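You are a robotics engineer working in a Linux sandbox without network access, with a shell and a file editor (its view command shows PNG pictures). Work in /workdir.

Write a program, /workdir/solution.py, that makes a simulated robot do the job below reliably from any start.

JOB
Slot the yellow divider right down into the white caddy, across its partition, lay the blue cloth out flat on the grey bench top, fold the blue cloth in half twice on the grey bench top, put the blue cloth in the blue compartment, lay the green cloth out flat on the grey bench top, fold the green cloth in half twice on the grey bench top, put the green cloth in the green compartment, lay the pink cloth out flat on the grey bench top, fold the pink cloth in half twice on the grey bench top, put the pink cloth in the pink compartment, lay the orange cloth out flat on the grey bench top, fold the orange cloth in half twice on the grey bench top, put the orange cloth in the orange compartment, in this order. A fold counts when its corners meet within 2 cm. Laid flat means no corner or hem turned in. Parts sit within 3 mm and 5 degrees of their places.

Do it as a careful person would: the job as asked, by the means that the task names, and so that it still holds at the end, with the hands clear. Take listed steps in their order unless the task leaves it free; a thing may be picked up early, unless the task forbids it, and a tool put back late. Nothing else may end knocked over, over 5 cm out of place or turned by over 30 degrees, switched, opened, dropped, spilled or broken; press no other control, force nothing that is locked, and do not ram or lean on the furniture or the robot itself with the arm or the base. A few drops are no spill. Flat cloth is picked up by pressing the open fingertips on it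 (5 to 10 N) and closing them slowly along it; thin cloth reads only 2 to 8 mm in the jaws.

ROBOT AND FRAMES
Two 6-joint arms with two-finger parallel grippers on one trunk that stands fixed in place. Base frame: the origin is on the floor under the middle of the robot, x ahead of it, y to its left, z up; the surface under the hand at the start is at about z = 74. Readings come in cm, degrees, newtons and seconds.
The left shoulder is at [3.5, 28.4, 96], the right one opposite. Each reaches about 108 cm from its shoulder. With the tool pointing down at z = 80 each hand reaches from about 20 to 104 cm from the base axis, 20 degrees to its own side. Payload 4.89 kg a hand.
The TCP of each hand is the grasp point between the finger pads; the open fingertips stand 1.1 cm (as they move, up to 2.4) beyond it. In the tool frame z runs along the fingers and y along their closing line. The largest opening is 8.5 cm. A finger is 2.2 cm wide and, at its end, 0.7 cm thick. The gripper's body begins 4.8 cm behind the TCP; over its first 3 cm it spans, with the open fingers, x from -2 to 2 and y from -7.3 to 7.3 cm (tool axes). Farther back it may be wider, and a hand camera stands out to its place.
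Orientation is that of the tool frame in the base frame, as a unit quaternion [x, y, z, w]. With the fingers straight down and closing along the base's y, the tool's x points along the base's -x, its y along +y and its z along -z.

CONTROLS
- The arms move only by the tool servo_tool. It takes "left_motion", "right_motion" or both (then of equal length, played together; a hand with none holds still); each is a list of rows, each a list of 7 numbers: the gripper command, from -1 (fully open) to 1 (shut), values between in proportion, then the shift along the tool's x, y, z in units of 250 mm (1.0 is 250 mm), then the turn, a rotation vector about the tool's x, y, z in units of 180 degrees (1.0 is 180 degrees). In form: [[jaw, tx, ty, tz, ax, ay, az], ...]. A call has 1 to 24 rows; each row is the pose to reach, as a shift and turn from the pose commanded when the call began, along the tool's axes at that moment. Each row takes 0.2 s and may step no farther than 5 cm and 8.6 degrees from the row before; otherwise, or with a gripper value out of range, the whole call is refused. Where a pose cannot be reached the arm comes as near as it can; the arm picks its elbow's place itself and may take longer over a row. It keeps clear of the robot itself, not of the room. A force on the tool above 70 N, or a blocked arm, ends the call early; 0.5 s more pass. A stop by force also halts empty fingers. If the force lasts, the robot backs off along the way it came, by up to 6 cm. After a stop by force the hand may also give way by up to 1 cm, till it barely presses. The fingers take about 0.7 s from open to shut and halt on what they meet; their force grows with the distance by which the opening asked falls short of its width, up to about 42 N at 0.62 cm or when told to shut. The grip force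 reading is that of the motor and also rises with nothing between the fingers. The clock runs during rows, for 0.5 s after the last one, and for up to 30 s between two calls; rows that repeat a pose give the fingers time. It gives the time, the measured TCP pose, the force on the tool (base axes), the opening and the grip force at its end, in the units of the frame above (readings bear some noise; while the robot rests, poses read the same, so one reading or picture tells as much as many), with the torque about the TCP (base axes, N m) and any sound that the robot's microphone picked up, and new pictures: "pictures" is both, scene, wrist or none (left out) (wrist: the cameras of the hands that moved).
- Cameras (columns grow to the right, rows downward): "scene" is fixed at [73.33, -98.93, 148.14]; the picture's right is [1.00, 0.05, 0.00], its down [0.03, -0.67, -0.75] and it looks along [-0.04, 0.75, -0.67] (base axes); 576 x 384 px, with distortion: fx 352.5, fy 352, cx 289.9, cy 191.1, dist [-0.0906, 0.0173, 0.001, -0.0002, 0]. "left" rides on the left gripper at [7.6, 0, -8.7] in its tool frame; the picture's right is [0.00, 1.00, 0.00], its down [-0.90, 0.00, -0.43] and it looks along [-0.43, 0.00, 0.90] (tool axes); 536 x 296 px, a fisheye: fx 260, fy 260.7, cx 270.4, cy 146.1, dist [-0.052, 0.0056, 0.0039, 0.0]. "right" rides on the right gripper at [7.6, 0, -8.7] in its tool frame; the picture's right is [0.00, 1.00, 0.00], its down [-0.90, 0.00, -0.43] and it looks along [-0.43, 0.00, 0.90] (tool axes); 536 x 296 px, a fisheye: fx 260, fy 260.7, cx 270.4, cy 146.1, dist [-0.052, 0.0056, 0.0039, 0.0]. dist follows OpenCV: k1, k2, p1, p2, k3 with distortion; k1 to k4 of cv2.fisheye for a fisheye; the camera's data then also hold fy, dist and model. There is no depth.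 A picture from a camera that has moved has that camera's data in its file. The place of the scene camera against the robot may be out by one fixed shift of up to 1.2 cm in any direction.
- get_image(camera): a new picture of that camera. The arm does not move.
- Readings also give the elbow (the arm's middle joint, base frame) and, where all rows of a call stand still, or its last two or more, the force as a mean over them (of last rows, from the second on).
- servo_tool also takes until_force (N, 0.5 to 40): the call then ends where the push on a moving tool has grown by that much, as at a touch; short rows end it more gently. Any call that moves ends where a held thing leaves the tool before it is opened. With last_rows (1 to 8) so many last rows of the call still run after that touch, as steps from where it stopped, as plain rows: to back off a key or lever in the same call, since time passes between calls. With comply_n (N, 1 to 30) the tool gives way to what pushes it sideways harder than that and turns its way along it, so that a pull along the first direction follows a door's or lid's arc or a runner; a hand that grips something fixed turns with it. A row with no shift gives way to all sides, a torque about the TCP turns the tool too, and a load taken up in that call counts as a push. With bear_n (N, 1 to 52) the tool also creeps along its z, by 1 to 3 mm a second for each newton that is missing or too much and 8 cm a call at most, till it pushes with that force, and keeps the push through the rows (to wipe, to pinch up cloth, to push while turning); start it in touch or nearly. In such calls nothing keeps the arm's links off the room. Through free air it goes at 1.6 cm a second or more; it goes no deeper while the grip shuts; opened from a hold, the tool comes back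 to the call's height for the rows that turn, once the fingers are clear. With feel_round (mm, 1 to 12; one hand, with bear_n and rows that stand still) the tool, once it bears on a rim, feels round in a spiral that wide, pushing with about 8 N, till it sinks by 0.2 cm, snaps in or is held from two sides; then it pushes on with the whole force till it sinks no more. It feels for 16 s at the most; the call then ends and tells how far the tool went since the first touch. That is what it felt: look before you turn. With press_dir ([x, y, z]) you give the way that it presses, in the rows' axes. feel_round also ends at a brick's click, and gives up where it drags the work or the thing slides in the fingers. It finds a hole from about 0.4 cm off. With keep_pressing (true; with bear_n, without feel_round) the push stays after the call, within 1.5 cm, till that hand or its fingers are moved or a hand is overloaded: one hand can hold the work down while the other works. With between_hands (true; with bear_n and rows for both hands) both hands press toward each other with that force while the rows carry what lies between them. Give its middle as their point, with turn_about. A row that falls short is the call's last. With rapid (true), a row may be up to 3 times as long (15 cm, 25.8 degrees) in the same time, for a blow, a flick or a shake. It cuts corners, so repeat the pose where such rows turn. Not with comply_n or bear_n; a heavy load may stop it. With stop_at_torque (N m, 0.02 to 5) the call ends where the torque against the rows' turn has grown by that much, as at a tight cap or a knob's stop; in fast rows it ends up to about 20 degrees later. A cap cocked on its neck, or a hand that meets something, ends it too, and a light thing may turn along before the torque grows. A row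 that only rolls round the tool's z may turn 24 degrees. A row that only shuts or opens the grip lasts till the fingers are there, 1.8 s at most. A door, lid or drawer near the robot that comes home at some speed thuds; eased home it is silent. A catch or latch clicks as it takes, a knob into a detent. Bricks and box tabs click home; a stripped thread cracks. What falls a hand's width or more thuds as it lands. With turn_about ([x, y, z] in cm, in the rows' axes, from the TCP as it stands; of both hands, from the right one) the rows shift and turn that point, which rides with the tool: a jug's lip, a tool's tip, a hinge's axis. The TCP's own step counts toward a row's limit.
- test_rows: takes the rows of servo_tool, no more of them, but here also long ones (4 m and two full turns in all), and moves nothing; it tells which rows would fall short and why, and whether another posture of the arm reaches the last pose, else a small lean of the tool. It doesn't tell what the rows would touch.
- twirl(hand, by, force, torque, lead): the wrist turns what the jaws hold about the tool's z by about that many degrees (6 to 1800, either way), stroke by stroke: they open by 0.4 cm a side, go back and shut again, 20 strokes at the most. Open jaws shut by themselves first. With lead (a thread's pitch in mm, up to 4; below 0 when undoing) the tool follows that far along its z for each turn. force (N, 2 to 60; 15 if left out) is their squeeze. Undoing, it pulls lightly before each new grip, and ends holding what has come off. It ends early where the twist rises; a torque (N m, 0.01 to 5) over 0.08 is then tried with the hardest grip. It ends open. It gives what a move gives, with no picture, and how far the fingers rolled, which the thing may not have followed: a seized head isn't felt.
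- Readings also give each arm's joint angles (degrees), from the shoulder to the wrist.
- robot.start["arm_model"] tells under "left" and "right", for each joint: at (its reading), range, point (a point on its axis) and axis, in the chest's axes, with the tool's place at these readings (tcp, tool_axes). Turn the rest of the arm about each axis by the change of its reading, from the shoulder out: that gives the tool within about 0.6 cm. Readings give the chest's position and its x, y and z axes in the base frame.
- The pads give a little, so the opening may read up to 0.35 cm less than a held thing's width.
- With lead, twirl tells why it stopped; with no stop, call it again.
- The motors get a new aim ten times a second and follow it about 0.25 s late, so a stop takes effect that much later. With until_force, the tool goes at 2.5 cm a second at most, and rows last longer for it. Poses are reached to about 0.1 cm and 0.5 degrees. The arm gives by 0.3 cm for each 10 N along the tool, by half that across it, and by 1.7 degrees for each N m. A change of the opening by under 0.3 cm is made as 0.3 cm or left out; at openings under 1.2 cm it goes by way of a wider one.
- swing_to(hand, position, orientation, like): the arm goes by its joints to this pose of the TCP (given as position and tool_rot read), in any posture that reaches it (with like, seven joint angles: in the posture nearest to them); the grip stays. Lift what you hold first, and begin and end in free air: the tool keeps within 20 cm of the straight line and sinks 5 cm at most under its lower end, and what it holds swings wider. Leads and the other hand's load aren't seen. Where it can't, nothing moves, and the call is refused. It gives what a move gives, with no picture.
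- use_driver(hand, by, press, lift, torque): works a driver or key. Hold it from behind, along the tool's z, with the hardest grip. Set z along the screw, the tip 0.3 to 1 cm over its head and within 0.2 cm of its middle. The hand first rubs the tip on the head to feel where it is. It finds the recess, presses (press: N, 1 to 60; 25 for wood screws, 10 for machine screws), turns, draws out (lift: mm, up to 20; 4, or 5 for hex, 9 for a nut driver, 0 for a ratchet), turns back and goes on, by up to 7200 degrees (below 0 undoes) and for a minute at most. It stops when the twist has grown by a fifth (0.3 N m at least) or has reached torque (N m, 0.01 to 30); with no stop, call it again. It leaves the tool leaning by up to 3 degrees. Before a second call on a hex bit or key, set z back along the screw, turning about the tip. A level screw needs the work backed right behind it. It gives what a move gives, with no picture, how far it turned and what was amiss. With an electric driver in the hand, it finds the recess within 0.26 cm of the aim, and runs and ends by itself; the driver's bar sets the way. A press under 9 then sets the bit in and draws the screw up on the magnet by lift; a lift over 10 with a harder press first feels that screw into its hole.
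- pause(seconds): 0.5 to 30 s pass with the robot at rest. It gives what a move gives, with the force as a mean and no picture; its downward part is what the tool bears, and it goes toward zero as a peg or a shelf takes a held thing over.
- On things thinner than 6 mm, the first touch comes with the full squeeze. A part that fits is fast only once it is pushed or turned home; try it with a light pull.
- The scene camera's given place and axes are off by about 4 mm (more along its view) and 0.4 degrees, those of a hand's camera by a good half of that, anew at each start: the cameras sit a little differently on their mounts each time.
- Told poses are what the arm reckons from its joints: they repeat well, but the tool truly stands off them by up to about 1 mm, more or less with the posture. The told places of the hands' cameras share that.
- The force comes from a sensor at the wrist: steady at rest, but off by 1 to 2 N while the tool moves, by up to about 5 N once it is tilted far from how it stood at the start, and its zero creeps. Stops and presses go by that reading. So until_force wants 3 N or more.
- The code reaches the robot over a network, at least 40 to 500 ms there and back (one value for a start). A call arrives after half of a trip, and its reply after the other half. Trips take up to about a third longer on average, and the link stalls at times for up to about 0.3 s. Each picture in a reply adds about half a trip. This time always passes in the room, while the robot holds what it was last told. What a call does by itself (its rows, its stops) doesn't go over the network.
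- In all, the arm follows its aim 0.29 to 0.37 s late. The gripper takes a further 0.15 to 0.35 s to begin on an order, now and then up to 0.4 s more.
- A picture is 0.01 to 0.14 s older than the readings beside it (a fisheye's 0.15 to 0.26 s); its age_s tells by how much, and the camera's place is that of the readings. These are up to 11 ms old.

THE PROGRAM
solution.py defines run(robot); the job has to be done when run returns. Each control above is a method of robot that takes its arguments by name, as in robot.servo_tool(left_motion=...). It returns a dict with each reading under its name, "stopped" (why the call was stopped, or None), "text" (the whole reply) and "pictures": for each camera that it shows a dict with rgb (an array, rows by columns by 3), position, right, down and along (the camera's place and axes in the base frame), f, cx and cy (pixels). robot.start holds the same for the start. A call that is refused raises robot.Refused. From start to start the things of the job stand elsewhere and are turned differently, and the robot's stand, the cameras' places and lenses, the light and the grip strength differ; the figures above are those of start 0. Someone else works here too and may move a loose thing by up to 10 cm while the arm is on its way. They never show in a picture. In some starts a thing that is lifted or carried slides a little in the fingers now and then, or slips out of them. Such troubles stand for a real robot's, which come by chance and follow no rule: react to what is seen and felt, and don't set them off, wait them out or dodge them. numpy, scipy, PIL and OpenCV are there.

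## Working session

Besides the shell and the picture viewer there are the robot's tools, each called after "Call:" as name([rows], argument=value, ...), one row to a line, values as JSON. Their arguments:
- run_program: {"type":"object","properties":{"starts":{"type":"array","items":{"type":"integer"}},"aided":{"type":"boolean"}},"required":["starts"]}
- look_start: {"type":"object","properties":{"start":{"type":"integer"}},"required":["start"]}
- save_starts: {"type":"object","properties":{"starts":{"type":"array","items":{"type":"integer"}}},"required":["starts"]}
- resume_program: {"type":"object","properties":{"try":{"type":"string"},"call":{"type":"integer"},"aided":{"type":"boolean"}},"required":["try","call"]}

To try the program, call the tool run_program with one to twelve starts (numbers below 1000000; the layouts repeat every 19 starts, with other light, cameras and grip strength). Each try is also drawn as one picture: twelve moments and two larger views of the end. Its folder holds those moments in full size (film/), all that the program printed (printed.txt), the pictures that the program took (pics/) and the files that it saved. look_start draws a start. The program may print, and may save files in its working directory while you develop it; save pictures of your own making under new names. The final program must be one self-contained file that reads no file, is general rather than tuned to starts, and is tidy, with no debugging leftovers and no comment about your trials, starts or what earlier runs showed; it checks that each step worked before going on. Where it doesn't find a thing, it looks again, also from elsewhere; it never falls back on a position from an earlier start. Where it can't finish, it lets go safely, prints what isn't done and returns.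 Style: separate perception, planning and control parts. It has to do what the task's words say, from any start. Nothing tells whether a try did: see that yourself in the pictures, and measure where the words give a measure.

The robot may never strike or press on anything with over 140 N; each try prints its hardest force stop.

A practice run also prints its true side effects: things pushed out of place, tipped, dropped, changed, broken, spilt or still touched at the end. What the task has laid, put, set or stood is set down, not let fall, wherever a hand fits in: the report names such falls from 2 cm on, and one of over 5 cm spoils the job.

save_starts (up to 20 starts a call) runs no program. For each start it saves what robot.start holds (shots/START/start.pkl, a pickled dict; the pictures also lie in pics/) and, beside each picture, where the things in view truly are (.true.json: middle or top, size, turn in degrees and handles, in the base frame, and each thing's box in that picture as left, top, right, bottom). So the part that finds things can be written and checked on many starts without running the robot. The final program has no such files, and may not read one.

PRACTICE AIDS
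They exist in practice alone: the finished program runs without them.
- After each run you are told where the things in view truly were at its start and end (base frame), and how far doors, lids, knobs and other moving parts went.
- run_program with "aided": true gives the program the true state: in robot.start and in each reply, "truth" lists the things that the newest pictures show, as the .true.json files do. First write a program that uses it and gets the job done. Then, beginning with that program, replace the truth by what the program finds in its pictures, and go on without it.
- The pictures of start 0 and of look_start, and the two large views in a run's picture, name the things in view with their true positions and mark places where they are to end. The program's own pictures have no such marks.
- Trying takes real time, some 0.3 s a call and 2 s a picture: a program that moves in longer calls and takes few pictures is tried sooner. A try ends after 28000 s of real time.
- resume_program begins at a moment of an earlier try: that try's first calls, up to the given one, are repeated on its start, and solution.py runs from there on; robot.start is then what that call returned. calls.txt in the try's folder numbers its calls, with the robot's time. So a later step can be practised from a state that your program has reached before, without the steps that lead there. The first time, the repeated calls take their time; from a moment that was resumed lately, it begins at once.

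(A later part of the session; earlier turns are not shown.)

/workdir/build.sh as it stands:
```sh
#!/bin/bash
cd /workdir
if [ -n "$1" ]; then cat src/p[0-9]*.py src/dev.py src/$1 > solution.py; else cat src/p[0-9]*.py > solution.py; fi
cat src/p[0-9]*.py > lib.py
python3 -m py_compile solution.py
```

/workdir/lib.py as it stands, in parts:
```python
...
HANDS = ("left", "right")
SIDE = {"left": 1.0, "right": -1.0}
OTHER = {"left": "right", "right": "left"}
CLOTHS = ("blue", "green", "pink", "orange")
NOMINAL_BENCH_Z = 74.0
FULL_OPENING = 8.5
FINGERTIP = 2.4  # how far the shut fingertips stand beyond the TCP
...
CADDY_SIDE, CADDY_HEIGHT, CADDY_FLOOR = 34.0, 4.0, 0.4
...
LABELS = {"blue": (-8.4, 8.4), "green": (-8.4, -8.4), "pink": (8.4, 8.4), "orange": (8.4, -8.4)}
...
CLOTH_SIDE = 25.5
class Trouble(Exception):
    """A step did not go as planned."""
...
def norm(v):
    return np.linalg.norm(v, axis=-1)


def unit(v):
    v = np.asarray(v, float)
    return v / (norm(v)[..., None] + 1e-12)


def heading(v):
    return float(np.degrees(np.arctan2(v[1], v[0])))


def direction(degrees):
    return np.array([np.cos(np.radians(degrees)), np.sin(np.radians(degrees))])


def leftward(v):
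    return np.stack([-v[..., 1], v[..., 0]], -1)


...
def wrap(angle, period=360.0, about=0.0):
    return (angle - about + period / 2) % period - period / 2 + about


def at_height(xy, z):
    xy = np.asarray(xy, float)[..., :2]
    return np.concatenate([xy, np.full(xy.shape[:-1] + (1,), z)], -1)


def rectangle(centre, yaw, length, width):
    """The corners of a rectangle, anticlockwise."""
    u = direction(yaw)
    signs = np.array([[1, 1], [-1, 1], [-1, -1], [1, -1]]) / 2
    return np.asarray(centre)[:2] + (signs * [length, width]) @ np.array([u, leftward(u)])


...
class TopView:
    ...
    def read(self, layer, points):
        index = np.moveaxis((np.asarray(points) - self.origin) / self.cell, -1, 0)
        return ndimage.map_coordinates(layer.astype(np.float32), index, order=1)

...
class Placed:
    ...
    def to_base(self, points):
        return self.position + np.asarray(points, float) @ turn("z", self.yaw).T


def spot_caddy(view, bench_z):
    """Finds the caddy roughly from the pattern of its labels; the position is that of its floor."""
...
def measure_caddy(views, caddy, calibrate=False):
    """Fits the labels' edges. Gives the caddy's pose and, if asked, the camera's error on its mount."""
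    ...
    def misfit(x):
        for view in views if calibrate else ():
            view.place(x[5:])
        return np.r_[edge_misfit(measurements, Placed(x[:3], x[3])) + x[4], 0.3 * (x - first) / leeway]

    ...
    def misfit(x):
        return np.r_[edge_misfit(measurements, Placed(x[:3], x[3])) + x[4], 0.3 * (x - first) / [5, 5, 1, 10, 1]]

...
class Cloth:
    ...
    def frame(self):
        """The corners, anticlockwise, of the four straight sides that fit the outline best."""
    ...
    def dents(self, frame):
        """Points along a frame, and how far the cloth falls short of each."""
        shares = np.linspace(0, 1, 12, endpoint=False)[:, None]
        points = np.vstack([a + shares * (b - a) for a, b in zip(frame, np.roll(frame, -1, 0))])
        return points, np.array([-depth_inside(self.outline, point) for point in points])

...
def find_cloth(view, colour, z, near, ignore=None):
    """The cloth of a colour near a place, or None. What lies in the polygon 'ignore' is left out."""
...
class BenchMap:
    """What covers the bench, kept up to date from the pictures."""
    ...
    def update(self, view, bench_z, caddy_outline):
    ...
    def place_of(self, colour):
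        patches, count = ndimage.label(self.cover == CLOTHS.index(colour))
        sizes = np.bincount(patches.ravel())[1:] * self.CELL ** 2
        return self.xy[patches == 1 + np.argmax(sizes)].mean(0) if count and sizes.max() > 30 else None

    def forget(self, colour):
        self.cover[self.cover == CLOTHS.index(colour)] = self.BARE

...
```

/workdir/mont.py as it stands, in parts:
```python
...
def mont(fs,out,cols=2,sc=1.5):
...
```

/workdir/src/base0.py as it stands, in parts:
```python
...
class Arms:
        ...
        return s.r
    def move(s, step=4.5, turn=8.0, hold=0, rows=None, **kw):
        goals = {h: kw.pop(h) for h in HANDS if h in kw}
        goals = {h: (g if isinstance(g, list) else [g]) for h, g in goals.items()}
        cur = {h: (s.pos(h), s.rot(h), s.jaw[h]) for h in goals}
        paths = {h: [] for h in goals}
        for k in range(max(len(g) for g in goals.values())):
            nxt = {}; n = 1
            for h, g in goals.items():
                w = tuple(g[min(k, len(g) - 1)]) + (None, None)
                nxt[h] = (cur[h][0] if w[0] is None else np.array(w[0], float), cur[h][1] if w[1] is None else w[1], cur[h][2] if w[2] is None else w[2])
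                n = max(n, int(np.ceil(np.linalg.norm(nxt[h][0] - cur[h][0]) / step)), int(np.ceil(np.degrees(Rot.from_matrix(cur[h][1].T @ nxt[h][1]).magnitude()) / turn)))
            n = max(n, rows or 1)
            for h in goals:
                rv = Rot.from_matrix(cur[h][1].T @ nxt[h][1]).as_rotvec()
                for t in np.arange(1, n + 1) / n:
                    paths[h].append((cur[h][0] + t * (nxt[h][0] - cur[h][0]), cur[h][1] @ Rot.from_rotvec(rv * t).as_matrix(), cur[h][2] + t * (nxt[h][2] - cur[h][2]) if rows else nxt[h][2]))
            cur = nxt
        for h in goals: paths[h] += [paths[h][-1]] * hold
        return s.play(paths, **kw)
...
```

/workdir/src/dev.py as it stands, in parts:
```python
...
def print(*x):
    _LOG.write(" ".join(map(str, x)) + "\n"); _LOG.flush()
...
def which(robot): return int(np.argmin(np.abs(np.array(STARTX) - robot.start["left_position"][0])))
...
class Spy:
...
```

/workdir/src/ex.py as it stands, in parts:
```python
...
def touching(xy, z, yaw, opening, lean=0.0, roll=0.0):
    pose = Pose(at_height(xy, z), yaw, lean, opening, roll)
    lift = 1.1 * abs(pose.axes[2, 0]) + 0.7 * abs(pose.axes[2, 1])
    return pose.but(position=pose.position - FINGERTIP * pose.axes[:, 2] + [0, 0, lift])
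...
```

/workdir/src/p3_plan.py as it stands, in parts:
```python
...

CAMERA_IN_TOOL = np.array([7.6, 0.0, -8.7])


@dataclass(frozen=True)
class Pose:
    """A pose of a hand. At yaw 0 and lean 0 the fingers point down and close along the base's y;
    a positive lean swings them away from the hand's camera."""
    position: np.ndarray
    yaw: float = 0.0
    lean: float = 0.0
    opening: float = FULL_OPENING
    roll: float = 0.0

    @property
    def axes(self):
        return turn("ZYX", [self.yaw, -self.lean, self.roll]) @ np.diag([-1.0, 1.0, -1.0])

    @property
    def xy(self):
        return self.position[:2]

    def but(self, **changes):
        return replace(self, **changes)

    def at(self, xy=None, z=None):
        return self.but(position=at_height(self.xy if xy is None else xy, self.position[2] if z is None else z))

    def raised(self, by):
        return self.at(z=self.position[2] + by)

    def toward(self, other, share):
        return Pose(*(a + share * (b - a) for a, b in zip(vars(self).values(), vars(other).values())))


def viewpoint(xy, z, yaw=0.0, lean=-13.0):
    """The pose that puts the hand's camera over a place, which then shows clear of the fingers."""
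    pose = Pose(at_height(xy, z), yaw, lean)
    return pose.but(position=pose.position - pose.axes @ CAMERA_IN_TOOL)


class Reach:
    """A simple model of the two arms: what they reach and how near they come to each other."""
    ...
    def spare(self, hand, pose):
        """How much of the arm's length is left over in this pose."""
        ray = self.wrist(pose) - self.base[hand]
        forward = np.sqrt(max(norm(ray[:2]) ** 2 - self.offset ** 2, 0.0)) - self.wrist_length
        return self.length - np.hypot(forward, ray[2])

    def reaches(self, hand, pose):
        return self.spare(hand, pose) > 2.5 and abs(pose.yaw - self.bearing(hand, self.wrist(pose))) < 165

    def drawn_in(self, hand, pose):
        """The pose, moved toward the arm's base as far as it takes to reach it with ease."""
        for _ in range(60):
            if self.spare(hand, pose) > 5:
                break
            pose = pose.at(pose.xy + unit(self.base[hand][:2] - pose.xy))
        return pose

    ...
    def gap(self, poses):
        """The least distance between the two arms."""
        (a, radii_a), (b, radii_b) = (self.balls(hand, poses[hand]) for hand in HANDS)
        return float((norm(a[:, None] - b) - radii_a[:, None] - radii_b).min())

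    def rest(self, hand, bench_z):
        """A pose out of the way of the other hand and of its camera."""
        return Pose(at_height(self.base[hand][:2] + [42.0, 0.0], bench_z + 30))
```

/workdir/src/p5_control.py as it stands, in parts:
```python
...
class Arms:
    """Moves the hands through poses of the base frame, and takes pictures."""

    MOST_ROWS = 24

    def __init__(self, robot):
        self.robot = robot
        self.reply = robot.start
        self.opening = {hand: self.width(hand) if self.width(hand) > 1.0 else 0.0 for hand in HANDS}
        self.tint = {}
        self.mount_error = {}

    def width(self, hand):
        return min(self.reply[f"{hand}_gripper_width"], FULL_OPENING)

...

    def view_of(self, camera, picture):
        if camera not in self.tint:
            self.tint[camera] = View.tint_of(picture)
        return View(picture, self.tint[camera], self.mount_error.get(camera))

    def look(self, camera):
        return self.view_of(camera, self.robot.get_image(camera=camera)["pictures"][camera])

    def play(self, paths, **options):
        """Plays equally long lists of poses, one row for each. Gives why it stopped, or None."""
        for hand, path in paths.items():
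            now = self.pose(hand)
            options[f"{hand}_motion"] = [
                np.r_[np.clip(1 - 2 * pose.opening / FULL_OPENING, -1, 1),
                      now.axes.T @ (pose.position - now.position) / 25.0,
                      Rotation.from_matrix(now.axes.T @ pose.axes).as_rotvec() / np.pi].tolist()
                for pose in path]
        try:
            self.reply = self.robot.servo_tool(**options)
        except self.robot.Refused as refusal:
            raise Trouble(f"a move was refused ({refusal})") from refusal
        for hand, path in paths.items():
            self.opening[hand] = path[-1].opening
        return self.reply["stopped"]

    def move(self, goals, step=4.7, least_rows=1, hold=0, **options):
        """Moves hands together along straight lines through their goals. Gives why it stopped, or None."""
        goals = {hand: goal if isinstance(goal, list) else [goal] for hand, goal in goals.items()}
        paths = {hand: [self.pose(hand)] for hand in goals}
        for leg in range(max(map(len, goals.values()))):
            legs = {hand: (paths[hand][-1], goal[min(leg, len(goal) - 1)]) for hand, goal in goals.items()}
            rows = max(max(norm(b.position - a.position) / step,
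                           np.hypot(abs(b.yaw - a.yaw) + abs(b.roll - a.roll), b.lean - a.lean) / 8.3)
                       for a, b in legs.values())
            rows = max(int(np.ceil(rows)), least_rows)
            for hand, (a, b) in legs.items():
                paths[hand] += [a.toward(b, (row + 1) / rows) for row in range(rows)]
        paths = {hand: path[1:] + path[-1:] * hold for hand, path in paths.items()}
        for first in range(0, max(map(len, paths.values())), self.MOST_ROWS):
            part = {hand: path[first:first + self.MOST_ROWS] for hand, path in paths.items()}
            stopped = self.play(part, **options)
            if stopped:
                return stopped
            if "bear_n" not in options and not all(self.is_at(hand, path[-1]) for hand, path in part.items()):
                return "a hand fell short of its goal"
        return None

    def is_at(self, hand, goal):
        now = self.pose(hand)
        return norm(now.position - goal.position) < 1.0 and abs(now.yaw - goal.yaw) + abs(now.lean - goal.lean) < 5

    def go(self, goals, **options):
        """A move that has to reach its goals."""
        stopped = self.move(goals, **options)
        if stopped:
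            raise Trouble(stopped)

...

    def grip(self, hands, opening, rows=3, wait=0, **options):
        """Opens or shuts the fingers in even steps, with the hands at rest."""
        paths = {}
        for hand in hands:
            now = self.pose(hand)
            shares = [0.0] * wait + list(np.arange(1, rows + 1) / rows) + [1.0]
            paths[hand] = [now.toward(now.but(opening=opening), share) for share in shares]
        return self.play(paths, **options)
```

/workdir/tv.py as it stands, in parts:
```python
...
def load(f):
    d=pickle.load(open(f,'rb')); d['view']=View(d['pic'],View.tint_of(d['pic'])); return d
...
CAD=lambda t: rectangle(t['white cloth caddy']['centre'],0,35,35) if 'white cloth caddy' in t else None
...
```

View /workdir/v/a.png

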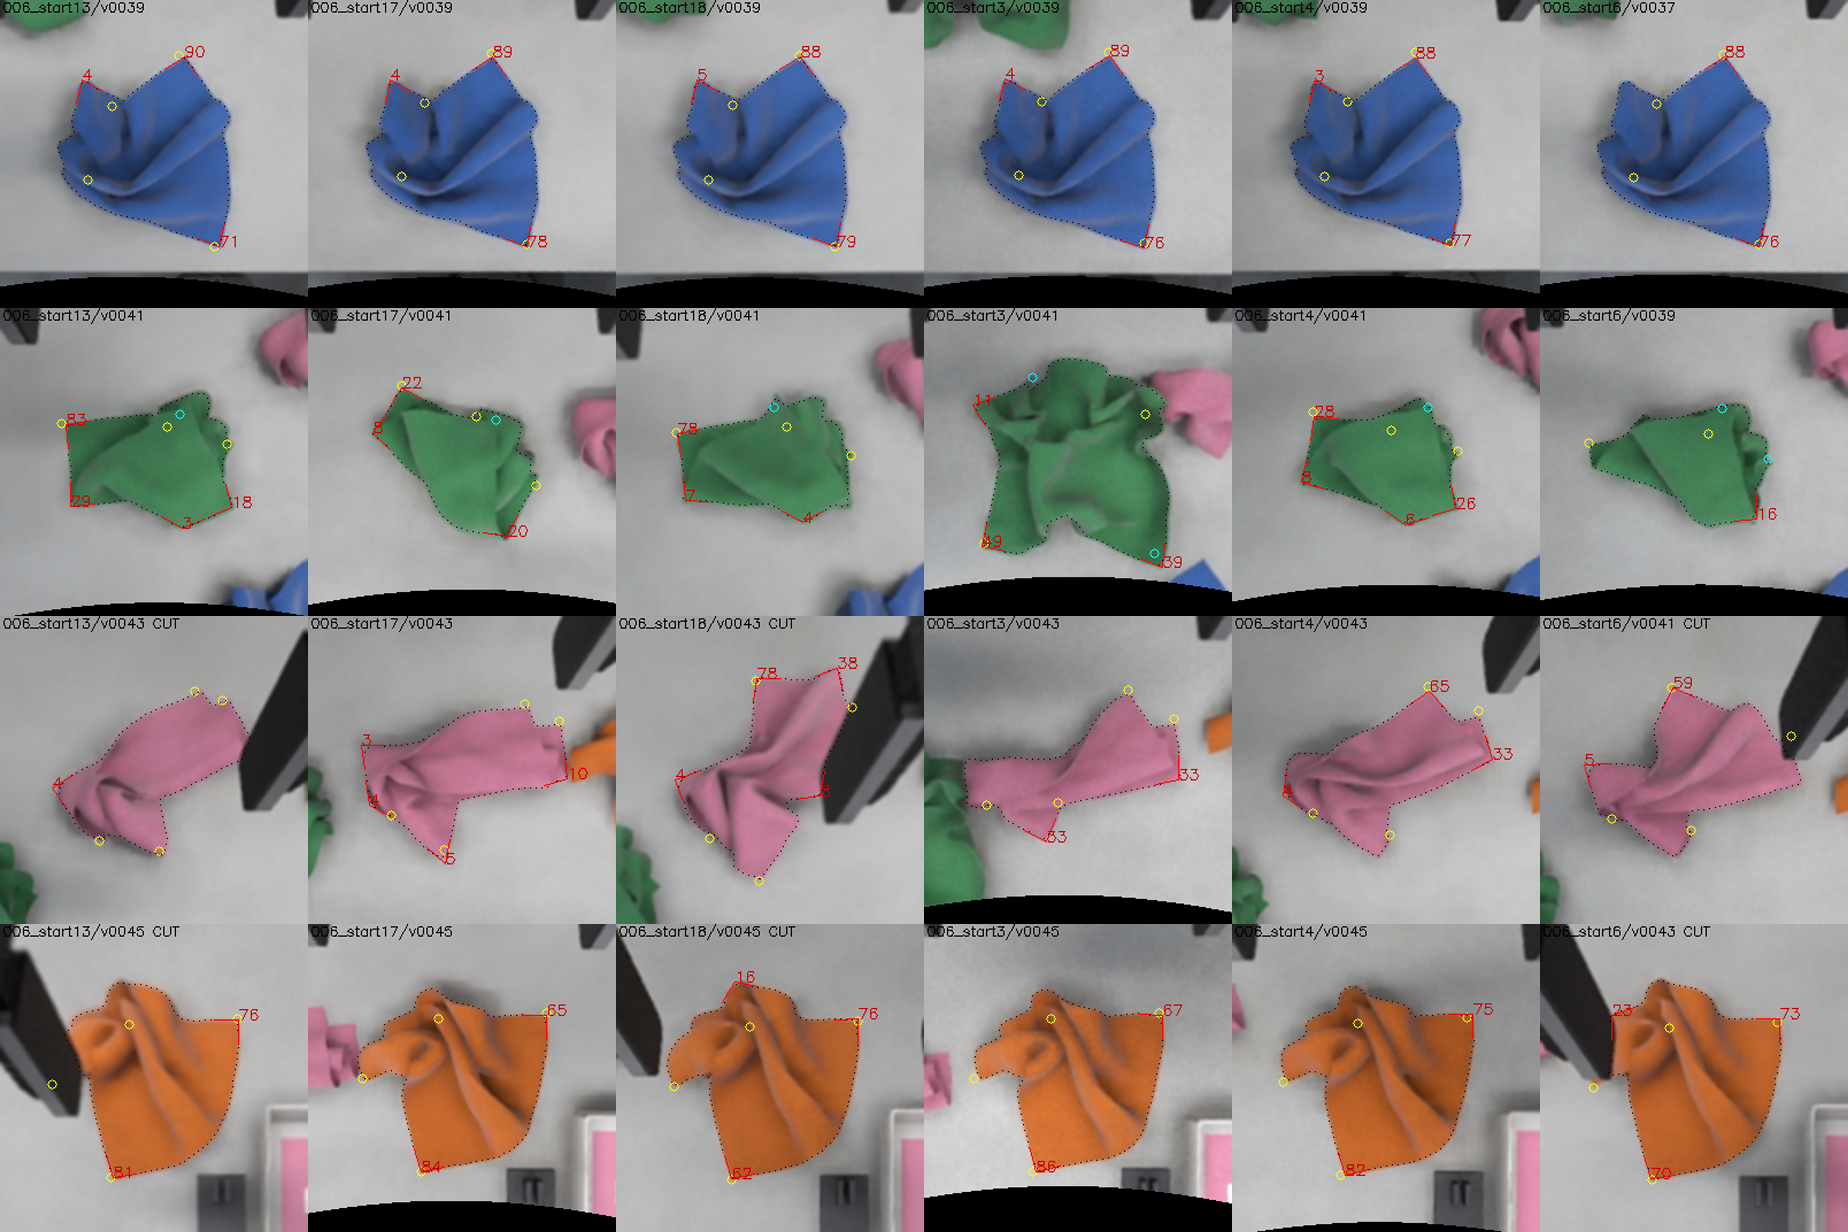

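```bash
cd /workdir
python3 - <<'E'
s=open('src/p3_plan.py').read()
s=s.replace('''    def but(self, **changes):''','''    @property
    def tips(self):
        return self.position + FINGERTIP * self.axes[:, 2]

    def but(self, **changes):''')
s=s.replace('''def viewpoint(xy, z, yaw=0.0, lean=-13.0):''','''def touching(xy, z, yaw, opening=0.0, lean=0.0, roll=0.0):
    """The pose that has the fingertips over a place, and their lowest edge, when shut, at a height."""
    pose = Pose(at_height(xy, z), yaw, lean, opening, roll)
    edge = abs(pose.axes[2, :2]) @ FINGERTIP_HALF_SIZE
    return pose.but(position=pose.position - FINGERTIP * pose.axes[:, 2]).raised(edge)


def viewpoint(xy, z, yaw=0.0, lean=-14.0):''')
s=s.replace('''CAMERA_IN_TOOL = np.array([7.6, 0.0, -8.7])
''','''CAMERA_IN_TOOL = np.array([7.6, 0.0, -8.7])
FINGERTIP_HALF_SIZE = np.array([1.1, 0.7])
''')
s=s.replace('''    def drawn_in(self, hand, pose):
        """The pose, moved toward the arm's base as far as it takes to reach it with ease."""
        for _ in range(60):
            if self.spare(hand, pose) > 5:''','''    def allows(self, poses):
        return all(self.reaches(*item) for item in poses.items()) and (len(poses) < 2 or self.gap(poses) > 1.5)

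    def passes(self, first, last):
        """Whether the arms keep clear of each other on the straight way between two pairs of poses."""
        least = min(1.5, self.gap(first) - 0.3)
        return all(self.gap({hand: first[hand].toward(last[hand], share) for hand in HANDS}) > least
                   for share in np.linspace(0.1, 1, 10))

    def drawn_in(self, hand, pose):
        """The pose, moved toward the arm's base as far as it takes to reach it with ease."""
        for _ in range(60):
            if self.spare(hand, pose) > 4:''')
s=s.rstrip('\n')+'''

    def lookout(self, hand, xy, z, yaw):
        """The pose, turned as little as may be from a yaw, from which a hand looks down on a place."""
        wished = [viewpoint(xy, z, angle) for angle in range(-120, 121, 30)]
        options = [(self.drawn_in(hand, pose), pose) for pose in wished]
        return min(((norm(pose.xy - wish.xy) + abs(pose.yaw - yaw) / 30, pose) for pose, wish in options
                    if self.reaches(hand, pose)), key=lambda option: option[0])


'''
open('src/p3_plan.py','w').write(s)

s=open('src/p5_control.py').read()
s=s.replace('''    MOST_ROWS = 24
''','''    MOST_ROWS = 24
    LEAST_OPENING = 1.4  # the fingers reach narrower openings only by a slow detour
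''')
s=s.replace('''np.r_[np.clip(1 - 2 * pose.opening / FULL_OPENING, -1, 1),''','''np.r_[1 - 2 * max(pose.opening, self.LEAST_OPENING) / FULL_OPENING if pose.opening > 0.01 else 1,''')
s=s.replace('''        for first in range(0, max(map(len, paths.values())), self.MOST_ROWS):
            part = {hand: path[first:first + self.MOST_ROWS] for hand, path in paths.items()}
            stopped = self.play(part, **options)
            if stopped:
                return stopped
            if "bear_n" not in options and not all(self.is_at(hand, path[-1]) for hand, path in part.items()):
                return "a hand fell short of its goal"
        return None
''','''        while any(paths.values()):
            part = {hand: path[:self.MOST_ROWS] for hand, path in paths.items()}
            stopped, done = self.play(part, **options), self.MOST_ROWS
            if stopped and "left the tool" in stopped and all(self.opening[hand] > 0 for hand in part):
                done = int(np.argmin(sum(norm([pose.position for pose in path] - self.pose(hand).position)
                                         for hand, path in part.items())))
            elif stopped:
                return stopped
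            elif "bear_n" not in options and not all(self.is_at(hand, path[-1]) for hand, path in part.items()):
                return "a hand fell short of its goal"
            paths = {hand: path[done:] for hand, path in paths.items()}
        return None
''')
s=s.replace('''    def view_of(self''','''    def poses(self, hands=HANDS):
        return {hand: self.pose(hand) for hand in hands}

    def view_of(self''')
i=s.index('    def grip(self')
s=s[:i]+'''    def follow(self, stages, **options):
        """Goes through stages, each of which gives a pose for the same hands."""
        self.go({hand: [stage[hand] for stage in stages] for hand in stages[0]}, **options)

    def shut(self, hands, rows=3, **options):
        """Shuts the fingers in even steps, with the hands at rest."""
        return self.play({hand: [now.but(opening=width) for width in
                                 (*np.linspace(now.opening, self.LEAST_OPENING, rows), 0.0, 0.0)]
                          for hand, now in self.poses(hands).items()}, **options)

    def open(self, hands, opening):
        self.play({hand: [now.but(opening=opening)] * 2 for hand, now in self.poses(hands).items()})


'''
s=s.replace("step=4.7","step=4.5").replace("/ 8.3)","/ 8.0)").replace("np.r_[1 - 2 * max(pose.opening, self.LEAST_OPENING) / FULL_OPENING if pose.opening > 0.01 else 1,","np.r_[self.jaw_command(pose.opening),")
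s=s.replace('''    def play(self''','''    def jaw_command(self, opening):
        return 1 - 2 * np.clip(opening, self.LEAST_OPENING, FULL_OPENING) / FULL_OPENING if opening > 0.01 else 1.0

    def play(self''')
open('src/p5_control.py','w').write(s)
E
cat > src/p4_clothplan.py <<'E'
# ---- handling cloth --------------------------------------------------------------------

P = dict(along=1.9, across=1.7, opening=3.2, sweep=1, tilt=40, w2=5.5, redrape=1)
IN_JAWS = 1.6  # how much of a pinched cloth is drawn up between the fingers


@dataclass(frozen=True)
class Track:
    """A straight way over a surface for one hand or two side by side, the fingers closing along it."""
    origin: np.ndarray
    way: np.ndarray
    yaws: dict
    offsets: dict = None  # how far each hand keeps to the left of the way
    leans: dict = None

    def at(self, along, height, tilt=0.0, opening=0.0):
        """The hands' poses at a point of the track; with a positive tilt the wrists go ahead."""
        poses = {}
        for hand, yaw in self.yaws.items():
            xy = self.origin[:2] + along * self.way + (self.offsets or {}).get(hand, 0) * leftward(self.way)
            roll = -tilt * np.sign(leftward(direction(yaw)) @ self.way)
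            poses[hand] = touching(xy, self.origin[2] + height, yaw, opening, (self.leans or {}).get(hand, 0), roll)
        return poses

    def spanning(self, span):
        """The track with its two hands this far apart, leaning outward where they would crowd each other."""
        sides = {hand: np.sign(offset) for hand, offset in self.offsets.items()}
        lean = np.clip(2.5 * (18 - span), 0, 20)
        return replace(self, offsets={hand: side * span / 2 for hand, side in sides.items()},
                       leans={hand: -lean * side * np.sign(direction(self.yaws[hand]) @ leftward(self.way))
                              for hand, side in sides.items()})

    def steepest(self, reach, along, wanted):
        """The largest tilt up to the wanted one that the arms reach at a point of the track."""
        return next((tilt for tilt in range(wanted, 0, -5) if reach.allows(self.at(along, 3, tilt))), 0)


@dataclass
class Spread:
    """A way to open a cloth out: where to pinch it, and along which track to lay it down again."""
    pinches: dict
    track: Track


def work_spot(bench, colour, reach, bench_z):
    """The place with the most room for the flat cloth where both hands can work on it."""
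    steps = np.arange(-20, 20.1, bench.CELL)
    margin = np.maximum(abs(steps)[:, None], abs(steps)) - CLOTH_SIDE / 2
    crowding = cv2.filter2D(bench.hindrance(colour), -1, np.float32(np.exp(-np.maximum(margin - 1, 0) / 1.5)))
    cost = crowding * bench.CELL ** 2 + 0.04 * norm(bench.xy - [55, 0]) ** 2
    for index in np.argsort(cost, axis=None)[:4000:5]:
        spot = bench.xy.reshape(-1, 2)[index]
        if reach.allows(side_by_side(spot, bench_z, -1).at(-CLOTH_SIDE / 2 - 4, CLOTH_SIDE)):
            return spot
    raise Trouble("there is no room on the bench")


def side_by_side(origin, z, sense, flips=(0, 0)):
    """The track for both hands, away from the robot (sense 1) or toward it (-1)."""
    return Track(at_height(origin, z), np.array([sense, 0.0]),
                 {hand: SIDE[hand] * (180 * flip - 90) for hand, flip in zip(HANDS, flips)},
                 {hand: SIDE[hand] * sense * 10 for hand in HANDS})


def bite(corner, forward):
    """Where to pinch beside a corner so as to hold one of its sides level.

    Gives the place, the way that side runs and the way from that side into the cloth.
    """
    side = corner.ahead if forward else corner.behind
    inward = leftward(side) if forward else -leftward(side)
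    other = corner.behind if forward else corner.ahead
    narrowing = np.clip(P["across"] * (other @ side) / max(other @ inward, 0.3), -0.5, 2.5)
    return corner.tip + (P["along"] + narrowing) * side + P["across"] * inward, side, inward


def pair_promise(cloth, first, second):
    """How likely two corners, anticlockwise in this order, are the two ends of one hem."""
    chord = second.tip - first.tip
    run = (second.place - first.place) % cloth.perimeter
    bends = [abs(wrap(heading(way) - heading(chord))) for way in (first.ahead, -second.behind)]
    doubt = (max(norm(chord) - CLOTH_SIDE - 0.5, 0) ** 2 + (max(run - CLOTH_SIDE - 1, 0) / 7) ** 2
             + (max(CLOTH_SIDE - 2 - run, 0) / 4.5) ** 2 + (max(max(bends) - 45, 0) / 30) ** 2)
    return np.sqrt(first.promise * second.promise) * np.exp(-doubt / 2) * (norm(chord) > 13)


def two_hand_spread(first, second, spot, z, reach):
    """A spread that holds the hem between two corners, or None where the arms can't."""
    bites = bite(first, True), bite(second, False)
    options = []
    for sense, flips, lean in itertools.product((1, -1), ((0, 0), (0, 1), (1, 0)), (0, 10, 18)):
        held = dict(zip(HANDS, bites[::sense]))
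        chord = held["right"][0] - held["left"][0]
        swing = wrap(heading(chord) + 90)
        track = side_by_side(spot, z, sense, flips).spanning(min(norm(chord), 19))
        pinches = {}
        for (hand, (place, side, _)), flip in zip(held.items(), flips):
            yaw = track.yaws[hand] + swing + wrap(heading(side) - heading(SIDE[hand] * chord))
            pinches[hand] = touching(place, z, yaw, P["opening"], -lean if flip else lean)
        lifted = {hand: pose.raised(10) for hand, pose in pinches.items()}
        if (abs(swing) < 125 and reach.allows(pinches) and reach.allows(lifted)
                and reach.passes(lifted, track.at(-CLOTH_SIDE / 2 - 4, CLOTH_SIDE))):
            cost = abs(swing) + 60 * sum(flips) + 2 * lean + 15 * sense - 8 * min(reach.gap(pinches), 5)
            options.append((cost, Spread(pinches, track)))
    return min(options, key=lambda option: option[0])[1] if options else None


def one_hand_spread(corner, spot, z, reach, hindrance_at):
    """A spread that hangs the cloth from one corner, or None where no arm can."""
    half = CLOTH_SIDE / np.sqrt(2)
    options = []
    for hand, forward, lean in itertools.product(HANDS, (True, False), (0, 15, -15)):
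        place, side, inward = bite(corner, forward)
        for facing in (side, -side):
            pinch = touching(place, z, wrap(heading(facing), about=reach.bearing(hand, place)), P["opening"], lean)
            if not (reach.reaches(hand, pinch) and reach.reaches(hand, pinch.raised(7))):
                continue
            for bearing, shift in itertools.product((-120, -90, -60, 60, 90, 120), (0, 5, 10)):
                middle, way = spot + [0, SIDE[hand] * shift], direction(bearing)
                yaw = wrap(pinch.yaw + bearing - heading(inward), about=reach.bearing(hand, middle))
                track = Track(at_height(middle, z), way, {hand: yaw})
                if reach.allows(track.at(-half - 3, 2 * half + 1)) and reach.allows(track.at(half + 3, 5)):
                    crowding = hindrance_at(rectangle(middle, bearing, 2 * half + 8, 18))
                    cost = (crowding + abs(yaw - pinch.yaw) / 15 + 1.5 * shift + abs(lean) + abs(abs(bearing) - 90) / 6
                            + 15 * (facing is not side) - min(corner.straight[forward], 8))
                    options.append((cost, Spread({hand: pinch}, track)))
    return min(options, key=lambda option: option[0])[1] if options else None


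def plan_spread(cloth, spot, z, reach, hindrance_at, shunned):
    """Chooses the most promising way to open a cloth out, keeping off places where a pinch has failed."""
    corners = [replace(corner, promise=corner.promise * 0.3 ** sum(norm(corner.tip - place) < 5 for place in shunned))
               for corner in cloth.corners()]
    opened = cloth.area / CLOTH_SIDE ** 2
    choices = [(pair_promise(cloth, *pair), pair) for pair in itertools.permutations(corners, 2)]
    choices += [(corner.promise * (0.4 if opened < 0.55 else 0.15) * min(norm(corner.tip - cloth.middle) / 14, 1.2),
                 (corner,)) for corner in corners]
    for promise, chosen in sorted(choices, key=lambda choice: -choice[0]):
        if len(chosen) == 2:
            spread = two_hand_spread(*chosen, spot, z, reach) if promise > 0 else None
        else:
            spread = one_hand_spread(*chosen, spot, z, reach, hindrance_at)
        if spread:
            return spread
    raise Trouble("no corner of the cloth is in reach")


def axes_of(frame, toward):
    """A frame's middle and its two midlines' half spans: first the one that runs most toward a way."""
    middles = (frame + np.roll(frame, -1, 0)) / 2 - frame.mean(0)
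    k = int(np.argmax(unit(middles) @ toward))
    return frame.mean(0), middles[k], middles[(k + 1) % 4]


def first_fold(cloth, z, toward):
    """The track along which both hands, holding the flat cloth's midline, lay it down doubled."""
    middle, _, crease = axes_of(cloth.frame(), toward)
    sense = np.sign(crease[1])
    return Track(at_height(middle, z), -leftward(unit(crease)),
                 {hand: heading(-SIDE[hand] * sense * crease) for hand in HANDS},
                 {hand: SIDE[hand] * sense * (norm(crease) - 1.9) for hand in HANDS})


def second_fold(cloth, z, hand):
    """The track along which one hand, holding the middle of the doubled cloth, lays it down doubled again."""
    middle, length, _ = axes_of(cloth.frame(), [0, SIDE[hand]])
    return Track(at_height(middle, z), unit(length), {hand: wrap(heading(length) + 90, 180)})


E
cat > src/p6_hands.py <<'E'
class Hands:
    """What the hands do over the bench."""

    def __init__(self, arms, reach):
        self.arms, self.reach = arms, reach
        self.bench_z = NOMINAL_BENCH_Z

    def travel(self, goals, then=(), **options):
        """Takes hands to poses, over the things on the bench and round each other. A hand with no goal rests."""
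        now = self.arms.poses()
        rests = {hand: self.reach.rest(hand, self.bench_z).but(yaw=np.clip(now[hand].yaw, -100, 100)) for hand in HANDS}
        goals = {**rests, **goals}
        clear = self.bench_z + FINGERTIP + 7
        first, last = ({hand: pose.at(z=max(pose.position[2], clear)) for hand, pose in poses.items()}
                       for poses in (now, goals))
        apart = [{hand: rests[hand].but(yaw=poses[hand].yaw) for hand in HANDS} for poses in (first, last)]
        routes = [[]] + [[{hand: last[hand], OTHER[hand]: first[OTHER[hand]]}] for hand in HANDS]
        route = next((via for via in routes
                      if all(self.reach.passes(a, b) for a, b in zip([first] + via, via + [last]))), apart)
        stages = [first, *route, last, goals, *({**rests, **stage} for stage in then)]
        moving = [hand for hand in HANDS if not all(self.arms.is_at(hand, stage[hand]) for stage in stages)]
        if moving:
            self.arms.follow([{hand: stage[hand] for hand in moving} for stage in stages], **options)

    def raise_by(self, hands, *heights, **options):
        self.arms.go({hand: [now.raised(height) for height in heights]
                      for hand, now in self.arms.poses(hands).items()}, **options)

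    def holding(self):
        return [hand for hand in HANDS if self.arms.opening[hand] == 0 and self.arms.width(hand) > 0.06]

    def pinch(self, poses, press=7.0):
        """Presses the open fingertips on cloth, shuts them along it and lifts. Gives the hands that hold it."""
        self.travel({hand: pose.raised(0.7) for hand, pose in poses.items()},
                    then=[{hand: pose.raised(height) for hand, pose in poses.items()} for height in (0.2, -0.05)])
        self.arms.shut(poses, rows=int(1.4 * max(pose.opening for pose in poses.values()) + 0.6), bear_n=press)
        self.arms.move({hand: [now.raised(height) for height in (0.25, 0.3, 0.35, 0.5, 3)]
                        for hand, now in self.arms.poses(poses).items()})
        return self.holding()

    def spread(self, plan):
        """Lifts a pinched cloth till it hangs free and lays it down along the plan's track."""
        track = plan.track
        both = len(track.yaws) == 2
        length = CLOTH_SIDE if both else CLOTH_SIDE * np.sqrt(2)
        free = length - P["across"] - IN_JAWS - 0.1
        track = replace(track, origin=track.origin - at_height(track.way, 0) * (length / 2 + 2))
        now = self.arms.poses(track.yaws)
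        if both:
            self.arms.follow([{hand: pose.raised(7) for hand, pose in now.items()}, track.at(-2, free + 3)], step=4)
            track = self.stretch(track, -2, free + 3)
        else:
            self.arms.follow([{hand: self.reach.drawn_in(hand, pose.raised(height)) for hand, pose in now.items()}
                              for height in (10, free)] + [track.at(-1, free + 3.5)], step=4)
        tilt = track.steepest(self.reach, free + 4, P["tilt"])
        self.arms.follow([track.at(3, free - 2.5), track.at(free - 0.5, 2.5, tilt), track.at(free, 0.3, tilt)], step=3)
        self.arms.open(track.yaws, 1.5)
        self.arms.follow([track.at(free + 4, 1, tilt, 1.5), track.at(free + 4, 4, tilt / 2, 1.5),
                          track.at(free - 5, 4, 0, 1.5), track.at(free - 5, 0.45, 0, 1.5)], step=3)
        if P["sweep"] == 1:
            self.arms.follow([track.at(free + 6, 0.45, 0, 1.5), track.at(free + 6, 3, 0, 1.5)], step=1.2)
        else:
            self.arms.follow([track.at(free + 1.5, 0.45, 0, 1.5), track.at(free + 6, 3, 0, 1.5)], step=1.2)

    def stretch(self, track, along, height):
        """Draws the hands apart till the cloth between them is just taut. Gives the track at that span."""
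        self.arms.move(track.spanning(CLOTH_SIDE * 1.3).at(along, height), step=0.2, until_force=3)
        if len(self.holding()) < 2:
            raise Trouble("the cloth slipped out of the fingers")
        left, right = self.arms.poses().values()
        return track.spanning(norm(left.tips - right.tips) - 0.4)

    def drape(self, track, free, drag, tilt, height):
        """Hangs a cloth from the pinched crease, draws it straight along the track and lets go.

        It ends up about the track's origin. Gives the track with its origin where the fingers opened.
        """
        tail = -CLOTH_SIDE / 4
        end = tail + free + 0.7
        tilt = track.steepest(self.reach, end + 4, tilt)
        now = self.arms.poses(track.yaws)
        self.arms.follow([{hand: pose.raised(5) for hand, pose in now.items()}, track.at(tail / 2 - 1, free + 1.5),
                          track.at(tail - drag, free + 1.5), track.at(tail - drag + 3, free - 1.5),
                          track.at(tail, free - 3.5), track.at(end - 1.7, 3, tilt), track.at(end, height, tilt)],
                         step=2.5)
        self.arms.open(track.yaws, 2.4)
        self.arms.follow([track.at(end + 0.3 + tilt / 12, 4.5 - tilt / 25, tilt, 2.4)], step=2)
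        return replace(track, origin=track.origin + end * at_height(track.way, 0))

    def clamp(self, track):
        """Takes a folded cloth by its upstanding crease at the track's origin, one finger sliding under it."""
        tilt = 30

        def stage(along, height, opening):
            return track.at(along, height + opening / 2 * np.sin(np.radians(tilt)), tilt, opening)

        self.travel(stage(3, 0.15, 4), then=[stage(2, 0.15, 4), stage(0.7, 0.15, 4)])
        self.arms.follow([stage(0.3, 0.15, 3), stage(0, 0.15, 2), stage(0, 0.4, 1.4), stage(0, 0.8, 0)], hold=2)
        return self.holding()

    def let_go(self):
        """Sets down whatever the hands hold, and clears them."""
        for hand in self.holding():
            now = self.arms.pose(hand)
            self.arms.move({hand: now.at(z=self.bench_z + FINGERTIP + 2)}, step=0.5, until_force=5)
        self.arms.open(HANDS, 4.0)
        self.arms.move({hand: self.reach.drawn_in(hand, now.raised(8)) for hand, now in self.arms.poses().items()})


E
cat > src/p7_job.py <<'E'
# ======================================================================================
# The job
# ======================================================================================

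class Job:
    def __init__(self, robot):
        self.arms = Arms(robot)
        self.reach = Reach(robot.start)
        self.hands = Hands(self.arms, self.reach)
        self.bench = BenchMap()
        self.caddy = None
        self.hand = "right"

    @property
    def z(self):
        return self.hands.bench_z

    def caddy_outline(self):
        return rectangle(self.caddy.position, self.caddy.yaw, CADDY_SIDE + 2, CADDY_SIDE + 2)

    def look_down(self, xy, height):
        """Takes a picture from over a place, with the leading hand where it can get there."""
        options = {hand: self.reach.lookout(hand, xy, self.z + height, self.arms.pose(hand).yaw) for hand in HANDS}
        hand = min(HANDS, key=lambda hand: options[hand][0] + 7 * (hand != self.hand))
        self.hands.travel({hand: options[hand][1]}, hold=1)
        view = self.arms.look(hand)
        self.bench.update(view, self.z, self.caddy_outline())
        return view

    def see_cloth(self, colour, height=48, thickness=0.15, near=None):
        """Looks at a cloth, from elsewhere if need be, till its whole outline shows."""
        search = [(55, 0), (75, 25), (75, -25), (50, 35)]
        cloth = None
        for _ in range(7):
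            near = self.bench.place_of(colour) if near is None else near
            if near is None and not search:
                break
            near = search.pop(0) if near is None else near
            cloth = find_cloth(self.look_down(near, height), colour, self.z + thickness, near, self.caddy_outline())
            if cloth and cloth.whole:
                break
            near, height = cloth and cloth.middle, min(height + 5, 55)
        if cloth is None:
            raise Trouble(f"the {colour} cloth is nowhere to be seen")
        return cloth

    def hindrance_at(self, colour):
        hindrance = self.bench.hindrance(colour)

        def total(polygon):
            points = np.round((polygon - self.bench.xy[0, 0]) / self.bench.CELL).astype(np.int32)[:, ::-1]
            return (cv2.fillPoly(np.zeros_like(hindrance), [points.copy()], 1) * hindrance).sum() * self.bench.CELL ** 2
        return total

    def is_flat(self, cloth):
        side, dent = cloth.misfit(CLOTH_SIDE, CLOTH_SIDE)
        return side < 0.9 and dent < 0.9

    def lay_flat(self, colour):
        shunned, near, way = [], None, np.array([-1.0, 0.0])
        for _ in range(8):
            cloth = self.see_cloth(colour, 38 if near is None else 48, near=near)
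            if self.is_flat(cloth):
                return cloth, way
            spot = work_spot(self.bench, colour, self.reach, self.z)
            plan = plan_spread(cloth, spot, self.z, self.reach, self.hindrance_at(colour), shunned)
            try:
                held = self.hands.pinch(plan.pinches)
                if len(held) < len(plan.pinches):
                    shunned += [pose.xy for hand, pose in plan.pinches.items() if hand not in held]
                    raise Trouble("a pinch missed")
                self.bench.forget(colour)
                self.hands.spread(plan)
                shunned, near, way = [], plan.track.origin[:2], plan.track.way
            except Trouble as trouble:
                print("VAR TROUBLE", trouble)
                self.hands.let_go()
        raise Trouble("it would not lie flat")

    def put_away(self, colour):
        cloth, way = self.lay_flat(colour)
        track = first_fold(cloth, self.z, way)
        if len(self.hands.pinch(track.at(0, 0, 0, 3.4))) < 2:
            raise Trouble("a pinch missed")
        self.hands.drape(track, CLOTH_SIDE / 2 - 1.7, 5, 35, 1.6)
        cloth = self.see_cloth(colour, 46, 0.4, track.origin[:2])
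        track = second_fold(cloth, self.z, self.hand)
        w = P["w2"]
        if not self.hands.pinch(track.at(0, 0.3 - 0.014 * w * w, 0, w)):
            raise Trouble("a pinch missed")
        free = CLOTH_SIDE / 2 - 2.6
        crease = self.hands.drape(track, free, 8, 0, 0.9)
        self.see_cloth(colour, 30, 0.7, track.origin[:2])
        for _ in range(P["redrape"]):
            if not self.hands.clamp(crease):
                raise Trouble("the clamp missed")
            self.arms.follow([track.at(3, 4)])
            crease = self.hands.drape(track, free, 8, 0, 0.9)
            self.see_cloth(colour, 30, 0.7, track.origin[:2])
        if not self.hands.clamp(crease):
            raise Trouble("the clamp missed")
        goal = self.caddy.to_base([*LABELS[colour], 0])
        way = -direction(wrap(self.caddy.yaw, 180))
        yaw = track.yaws[self.hand] + wrap(heading(way) - heading(track.way))
        into = Track(goal, way, {self.hand: yaw})
        self.arms.follow([track.at(-2, 12), track.at(-2, 19)], step=2.5)
        self.arms.follow([into.at(-12, 19), into.at(-12, free + 1.5), into.at(free - 8, 4), into.at(free - 6, 1.2)], step=2.5)
        self.arms.open([self.hand], 2.4)
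        self.bench.forget(colour)
        self.look_down(goal[:2], 30)
E
cat > src/dev2.py <<'E'

def dist(name):
    t = TRUTH.get(name + " cloth")
    if not t: return "?"
    c = np.array(t["own_corners"]); return f"{[round(float(norm(c[i, :2] - c[j, :2])), 1) for i, j in ((0, 1), (1, 2), (2, 3), (3, 0), (0, 2), (1, 3))]} {(c[:, 2] - 74).round(1)} {t['lies_open']} top{round(t['top_z'] - 74, 1)}".replace(",", "")
_see = Job.see_cloth
def see_cloth(self, colour, height=48, thickness=0.15, near=None):
    c = _see(self, colour, height, thickness, near); fr = c.frame()
    print("SEE", _N[0], colour, thickness, "|", c.middle.round(1), round(c.area), norm(np.roll(fr, -1, 0) - fr).round(1), abs(c.dents(fr)[1]).max().round(1), "| T", dist(colour)); return c
Job.see_cloth = see_cloth
_plan = plan_spread
def plan_spread(*a):
    vary(); t = _time.process_time(); p = _plan(*a)
    print("PLAN", _N[0], repr([(h[0], *[round(float(x), 1) for x in (*q.tips[:2], q.yaw, q.lean)]) for h, q in p.pinches.items()]), "|", p.track.origin[:2], round(heading(p.track.way)), *P.values(), f"{_time.process_time() - t:.1f}s"); return p
_pinch = Hands.pinch
def pinch(self, poses, *a, **k):
    r = _pinch(self, poses, *a, **k); print("PINCH", [self.arms.width(h) for h in poses]); return r
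Hands.pinch = pinch
_stretch = Hands.stretch
def stretch(self, *a):
    r = _stretch(self, *a); print("SPAN", round(2 * abs(r.offsets["left"]), 1)); return r
Hands.stretch = stretch
def vary(): pass
E
cat > src/e10.py <<'E'
RNG = [None]
def vary():
    r = RNG[0]; a, w = [(1.7, 3.2), (2.3, 3.6)][r.integers(2)]
    P.update(along=[1.9, 3.0][r.integers(2)], across=a, opening=w, sweep=int(r.integers(1, 3)), w2=[4.0, 5.0, 6.0][r.integers(3)])
def run(robot):
    robot = Spy(robot); job = Job(robot); s = which(robot); RNG[0] = np.random.default_rng(s)
    views = {c: job.arms.view_of(c, p) for c, p in robot.start["pictures"].items()}
    job.caddy = next(f for f in (spot_caddy(views[c], 74) for c in ("right", "scene", "left")) if f)
    job.caddy = measure_caddy([job.look_down(job.caddy.position[:2], 42)], job.caddy)[0]
    job.hands.travel({"right": viewpoint((55, 0), 124, 90)}); job.look_down((55, 0), 50)
    for colour in ("blue", "green" if s % 2 else "pink"):
        try: job.put_away(colour); print("SEE", _N[0], colour, 1.0, "| DONE | T", dist(colour))
        except Trouble as t: print("VAR TROUBLE", t); job.hands.let_go()
        except Exception: print("VAR", _tb.format_exc()); return
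E
sed -i 's#src/dev.py src/\$1#src/dev.py src/dev2.py src/$1#' build.sh; ./build.sh e10.py
cat > t3.py <<'E'
from tv import *
import time
T=[]
for d in sorted(glob.glob('runs/006_start*')):
    s=int(d.split('start')[1]); reach=Reach(pickle.load(open(f'shots/{s}/start.pkl','rb')))
    fs=sorted(glob.glob(d+'/v*.pkl')); b=BenchMap()
    for f in fs[-6:]:
        x=load(f); b.update(x['view'],74,CAD(x['truth']))
    pal=np.array([[0,0,0],[200,200,200],[255,0,0],[0,200,0],[200,100,255],[0,120,255]],np.uint8); im=cv2.resize(pal[b.cover+2][::-1,::-1],None,fx=2,fy=2,interpolation=0)
    px=lambda p:(int((70-p[1])*4),int((135-p[0])*4))
    for k,cl in enumerate(CLOTHS):
        x=load(fs[-4+k]); c=find_cloth(x['view'],cl,74.15,b.place_of(cl),CAD(x['truth']))
        t=time.time(); spot=work_spot(b,cl,reach,74); j=Job.__new__(Job); j.bench=b
        p=plan_spread(c,spot,74,reach,j.hindrance_at(cl),[])
        print(s,cl,spot,[(h,q.tips[:2].round(1),round(q.yaw),q.lean) for h,q in p.pinches.items()],p.track.origin,p.track.way.round(1),p.track.yaws,round(time.time()-t,1))
        cv2.polylines(im,[np.array([px(q) for q in rectangle(spot,0,25.5,25.5)])],True,pal[k+2].tolist())
        b.forget(cl)
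    T.append(im[80:480,60:520])
mont(T,'v/a.png',3,1)
E
python3 t3.py
```

```text
13 blue [64.5  4.5] [('left', array([67.5, 19.7]), -144, 10), ('right', array([52.5, 16.9]), -12, 10)] [64.5  4.5 74. ] [-1.  0.] {'left': -90.0, 'right': 90.0} 0.0
13 green [64.5  6. ] [('left', array([81.1, 44.5]), -80, 0)] [64.5 11.  74. ] [ 0. -1.] {'left': np.float64(3.552713678800501e-14)} 0.1
13 pink [65.   4.5] [('left', array([91.4, 25.2]), -58, 0)] [65.   9.5 74. ] [ 0. -1.] {'left': np.float64(0.0)} 0.1
13 orange [65.  4.] [('left', array([81.6, -5.8]), 17, 15)] [65.  9. 74.] [ 0. -1.] {'left': np.float64(-7.105427357601002e-15)} 0.1
17 blue [50.5  1.5] [('left', array([52.1, 10.1]), -144, 10), ('right', array([37.2,  7.4]), -12, 10)] [50.5  1.5 74. ] [-1.  0.] {'left': -90.0, 'right': 90.0} 0.0
17 green [51.  5.] [('left', array([76.5, 29.5]), -117, 18), ('right', array([65.4, 20.2]), -27, 18)] [51.  5. 74.] [-1.  0.] {'left': -90.0, 'right': 90.0} 0.0
17 pink [53.   5.5] [('left', array([72.4, 10.2]), -120, 0), ('right', array([75.4, -6.4]), 106, 0)] [53.   5.5 74. ] [1. 0.] {'left': -90.0, 'right': 90.0} 0.0
17 orange [55.  0.] [('left', array([ 66.4, -16. ]), -78, 10), ('right', array([ 78.9, -26. ]), -2, -10)] [55.  0. 74.] [1. 0.] {'left': -90.0, 'right': -90.0} 0.0
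18 blue [65.5 -2.5] [('left', array([67.5,  5.1]), -144, 10), ('right', array([52.5,  2.3]), -12, 10)] [65.5 -2.5 74. ] [-1.  0.] {'left': -90.0, 'right': 90.0} 0.0
18 green [65.5  2. ] [('left', array([80.7, 30.3]), -79, 0)] [65.5  2.  74. ] [ 0. -1.] {'left': np.float64(-1.4210854715202004e-14)} 0.0
18 pink [66.5  1.5] [('right', array([90.8, -1.1]), -9, 15)] [66.5  1.5 74. ] [0. 1.] {'right': np.float64(-7.105427357601002e-15)} 0.1
18 orange [66.5  0.5] [('right', array([ 94.5, -30.7]), 89, 0)] [66.5  0.5 74. ] [0. 1.] {'right': np.float64(0.0)} 0.0
3 blue [44.5  2. ] [('left', array([47.1, 15.1]), -144, 10), ('right', array([32. , 12.4]), -12, 10)] [44.5  2.  74. ] [-1.  0.] {'left': -90.0, 'right': 90.0} 0.0
3 green [45.   7.5] [('left', array([51.9, 35.7]), -100, 0), ('right', array([50.8, 20.6]), 70, 0)] [45.   7.5 74. ] [1. 0.] {'left': -90.0, 'right': 90.0} 0.0
3 pink [49.5  9.5] [('left', array([62.1, 14.1]), -23, 0), ('right', array([72.6,  5.1]), 34, 0)] [49.5  9.5 74. ] [1. 0.] {'left': -90.0, 'right': -90.0} 0.0
3 orange [55.   1.5] [('left', array([ 61.5, -11.3]), -78, 10), ('right', array([ 74. , -21.3]), -1, -10)] [55.   1.5 74. ] [1. 0.] {'left': -90.0, 'right': -90.0} 0.0
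4 blue [52.  7.] [('left', array([52. , 15.1]), -144, 10), ('right', array([37.3, 12.3]), -11, 10)] [52.  7. 74.] [-1.  0.] {'left': -90.0, 'right': 90.0} 0.0
4 green [52.5  9. ] [('left', array([66.6, 37.6]), -94, 10), ('right', array([60.3, 26.5]), 10, 10)] [52.5  9.  74. ] [-1.  0.] {'left': -90.0, 'right': 90.0} 0.0
4 pink [52.5  9. ] [('left', array([84.3,  7.4]), -138, 0)] [52.5  9.  74. ] [-0.5  0.9] {'left': np.float64(-150.0)} 0.1
4 orange [55.  1.] [('left', array([ 66.6, -11.4]), -78, 10), ('right', array([ 79.4, -21.6]), -1, -10)] [55.  1. 74.] [1. 0.] {'left': -90.0, 'right': -90.0} 0.0
6 blue [60. 12.] [('left', array([62.2, 25.1]), -144, 10), ('right', array([47.3, 22.4]), -12, 10)] [60. 12. 74.] [-1.  0.] {'left': -90.0, 'right': 90.0} 0.0
6 green [60. 13.] [('left', array([70.3, 37.6]), 0, 0)] [60. 18. 74.] [0. 1.] {'left': np.float64(2.3092638912203256e-14)} 0.0
6 pink [60.  12.5] [('left', array([94.8, 22.7]), 154, -15)] [60.  17.5 74. ] [0. 1.] {'left': np.float64(6.394884621840902e-14)} 0.0
6 orange [62. 10.] [('left', array([90.6,  2.6]), -70, 18), ('right', array([ 89.7, -11.1]), 90, 18)] [62. 10. 74.] [-1.  0.] {'left': -90.0, 'right': 90.0} 0.0
```

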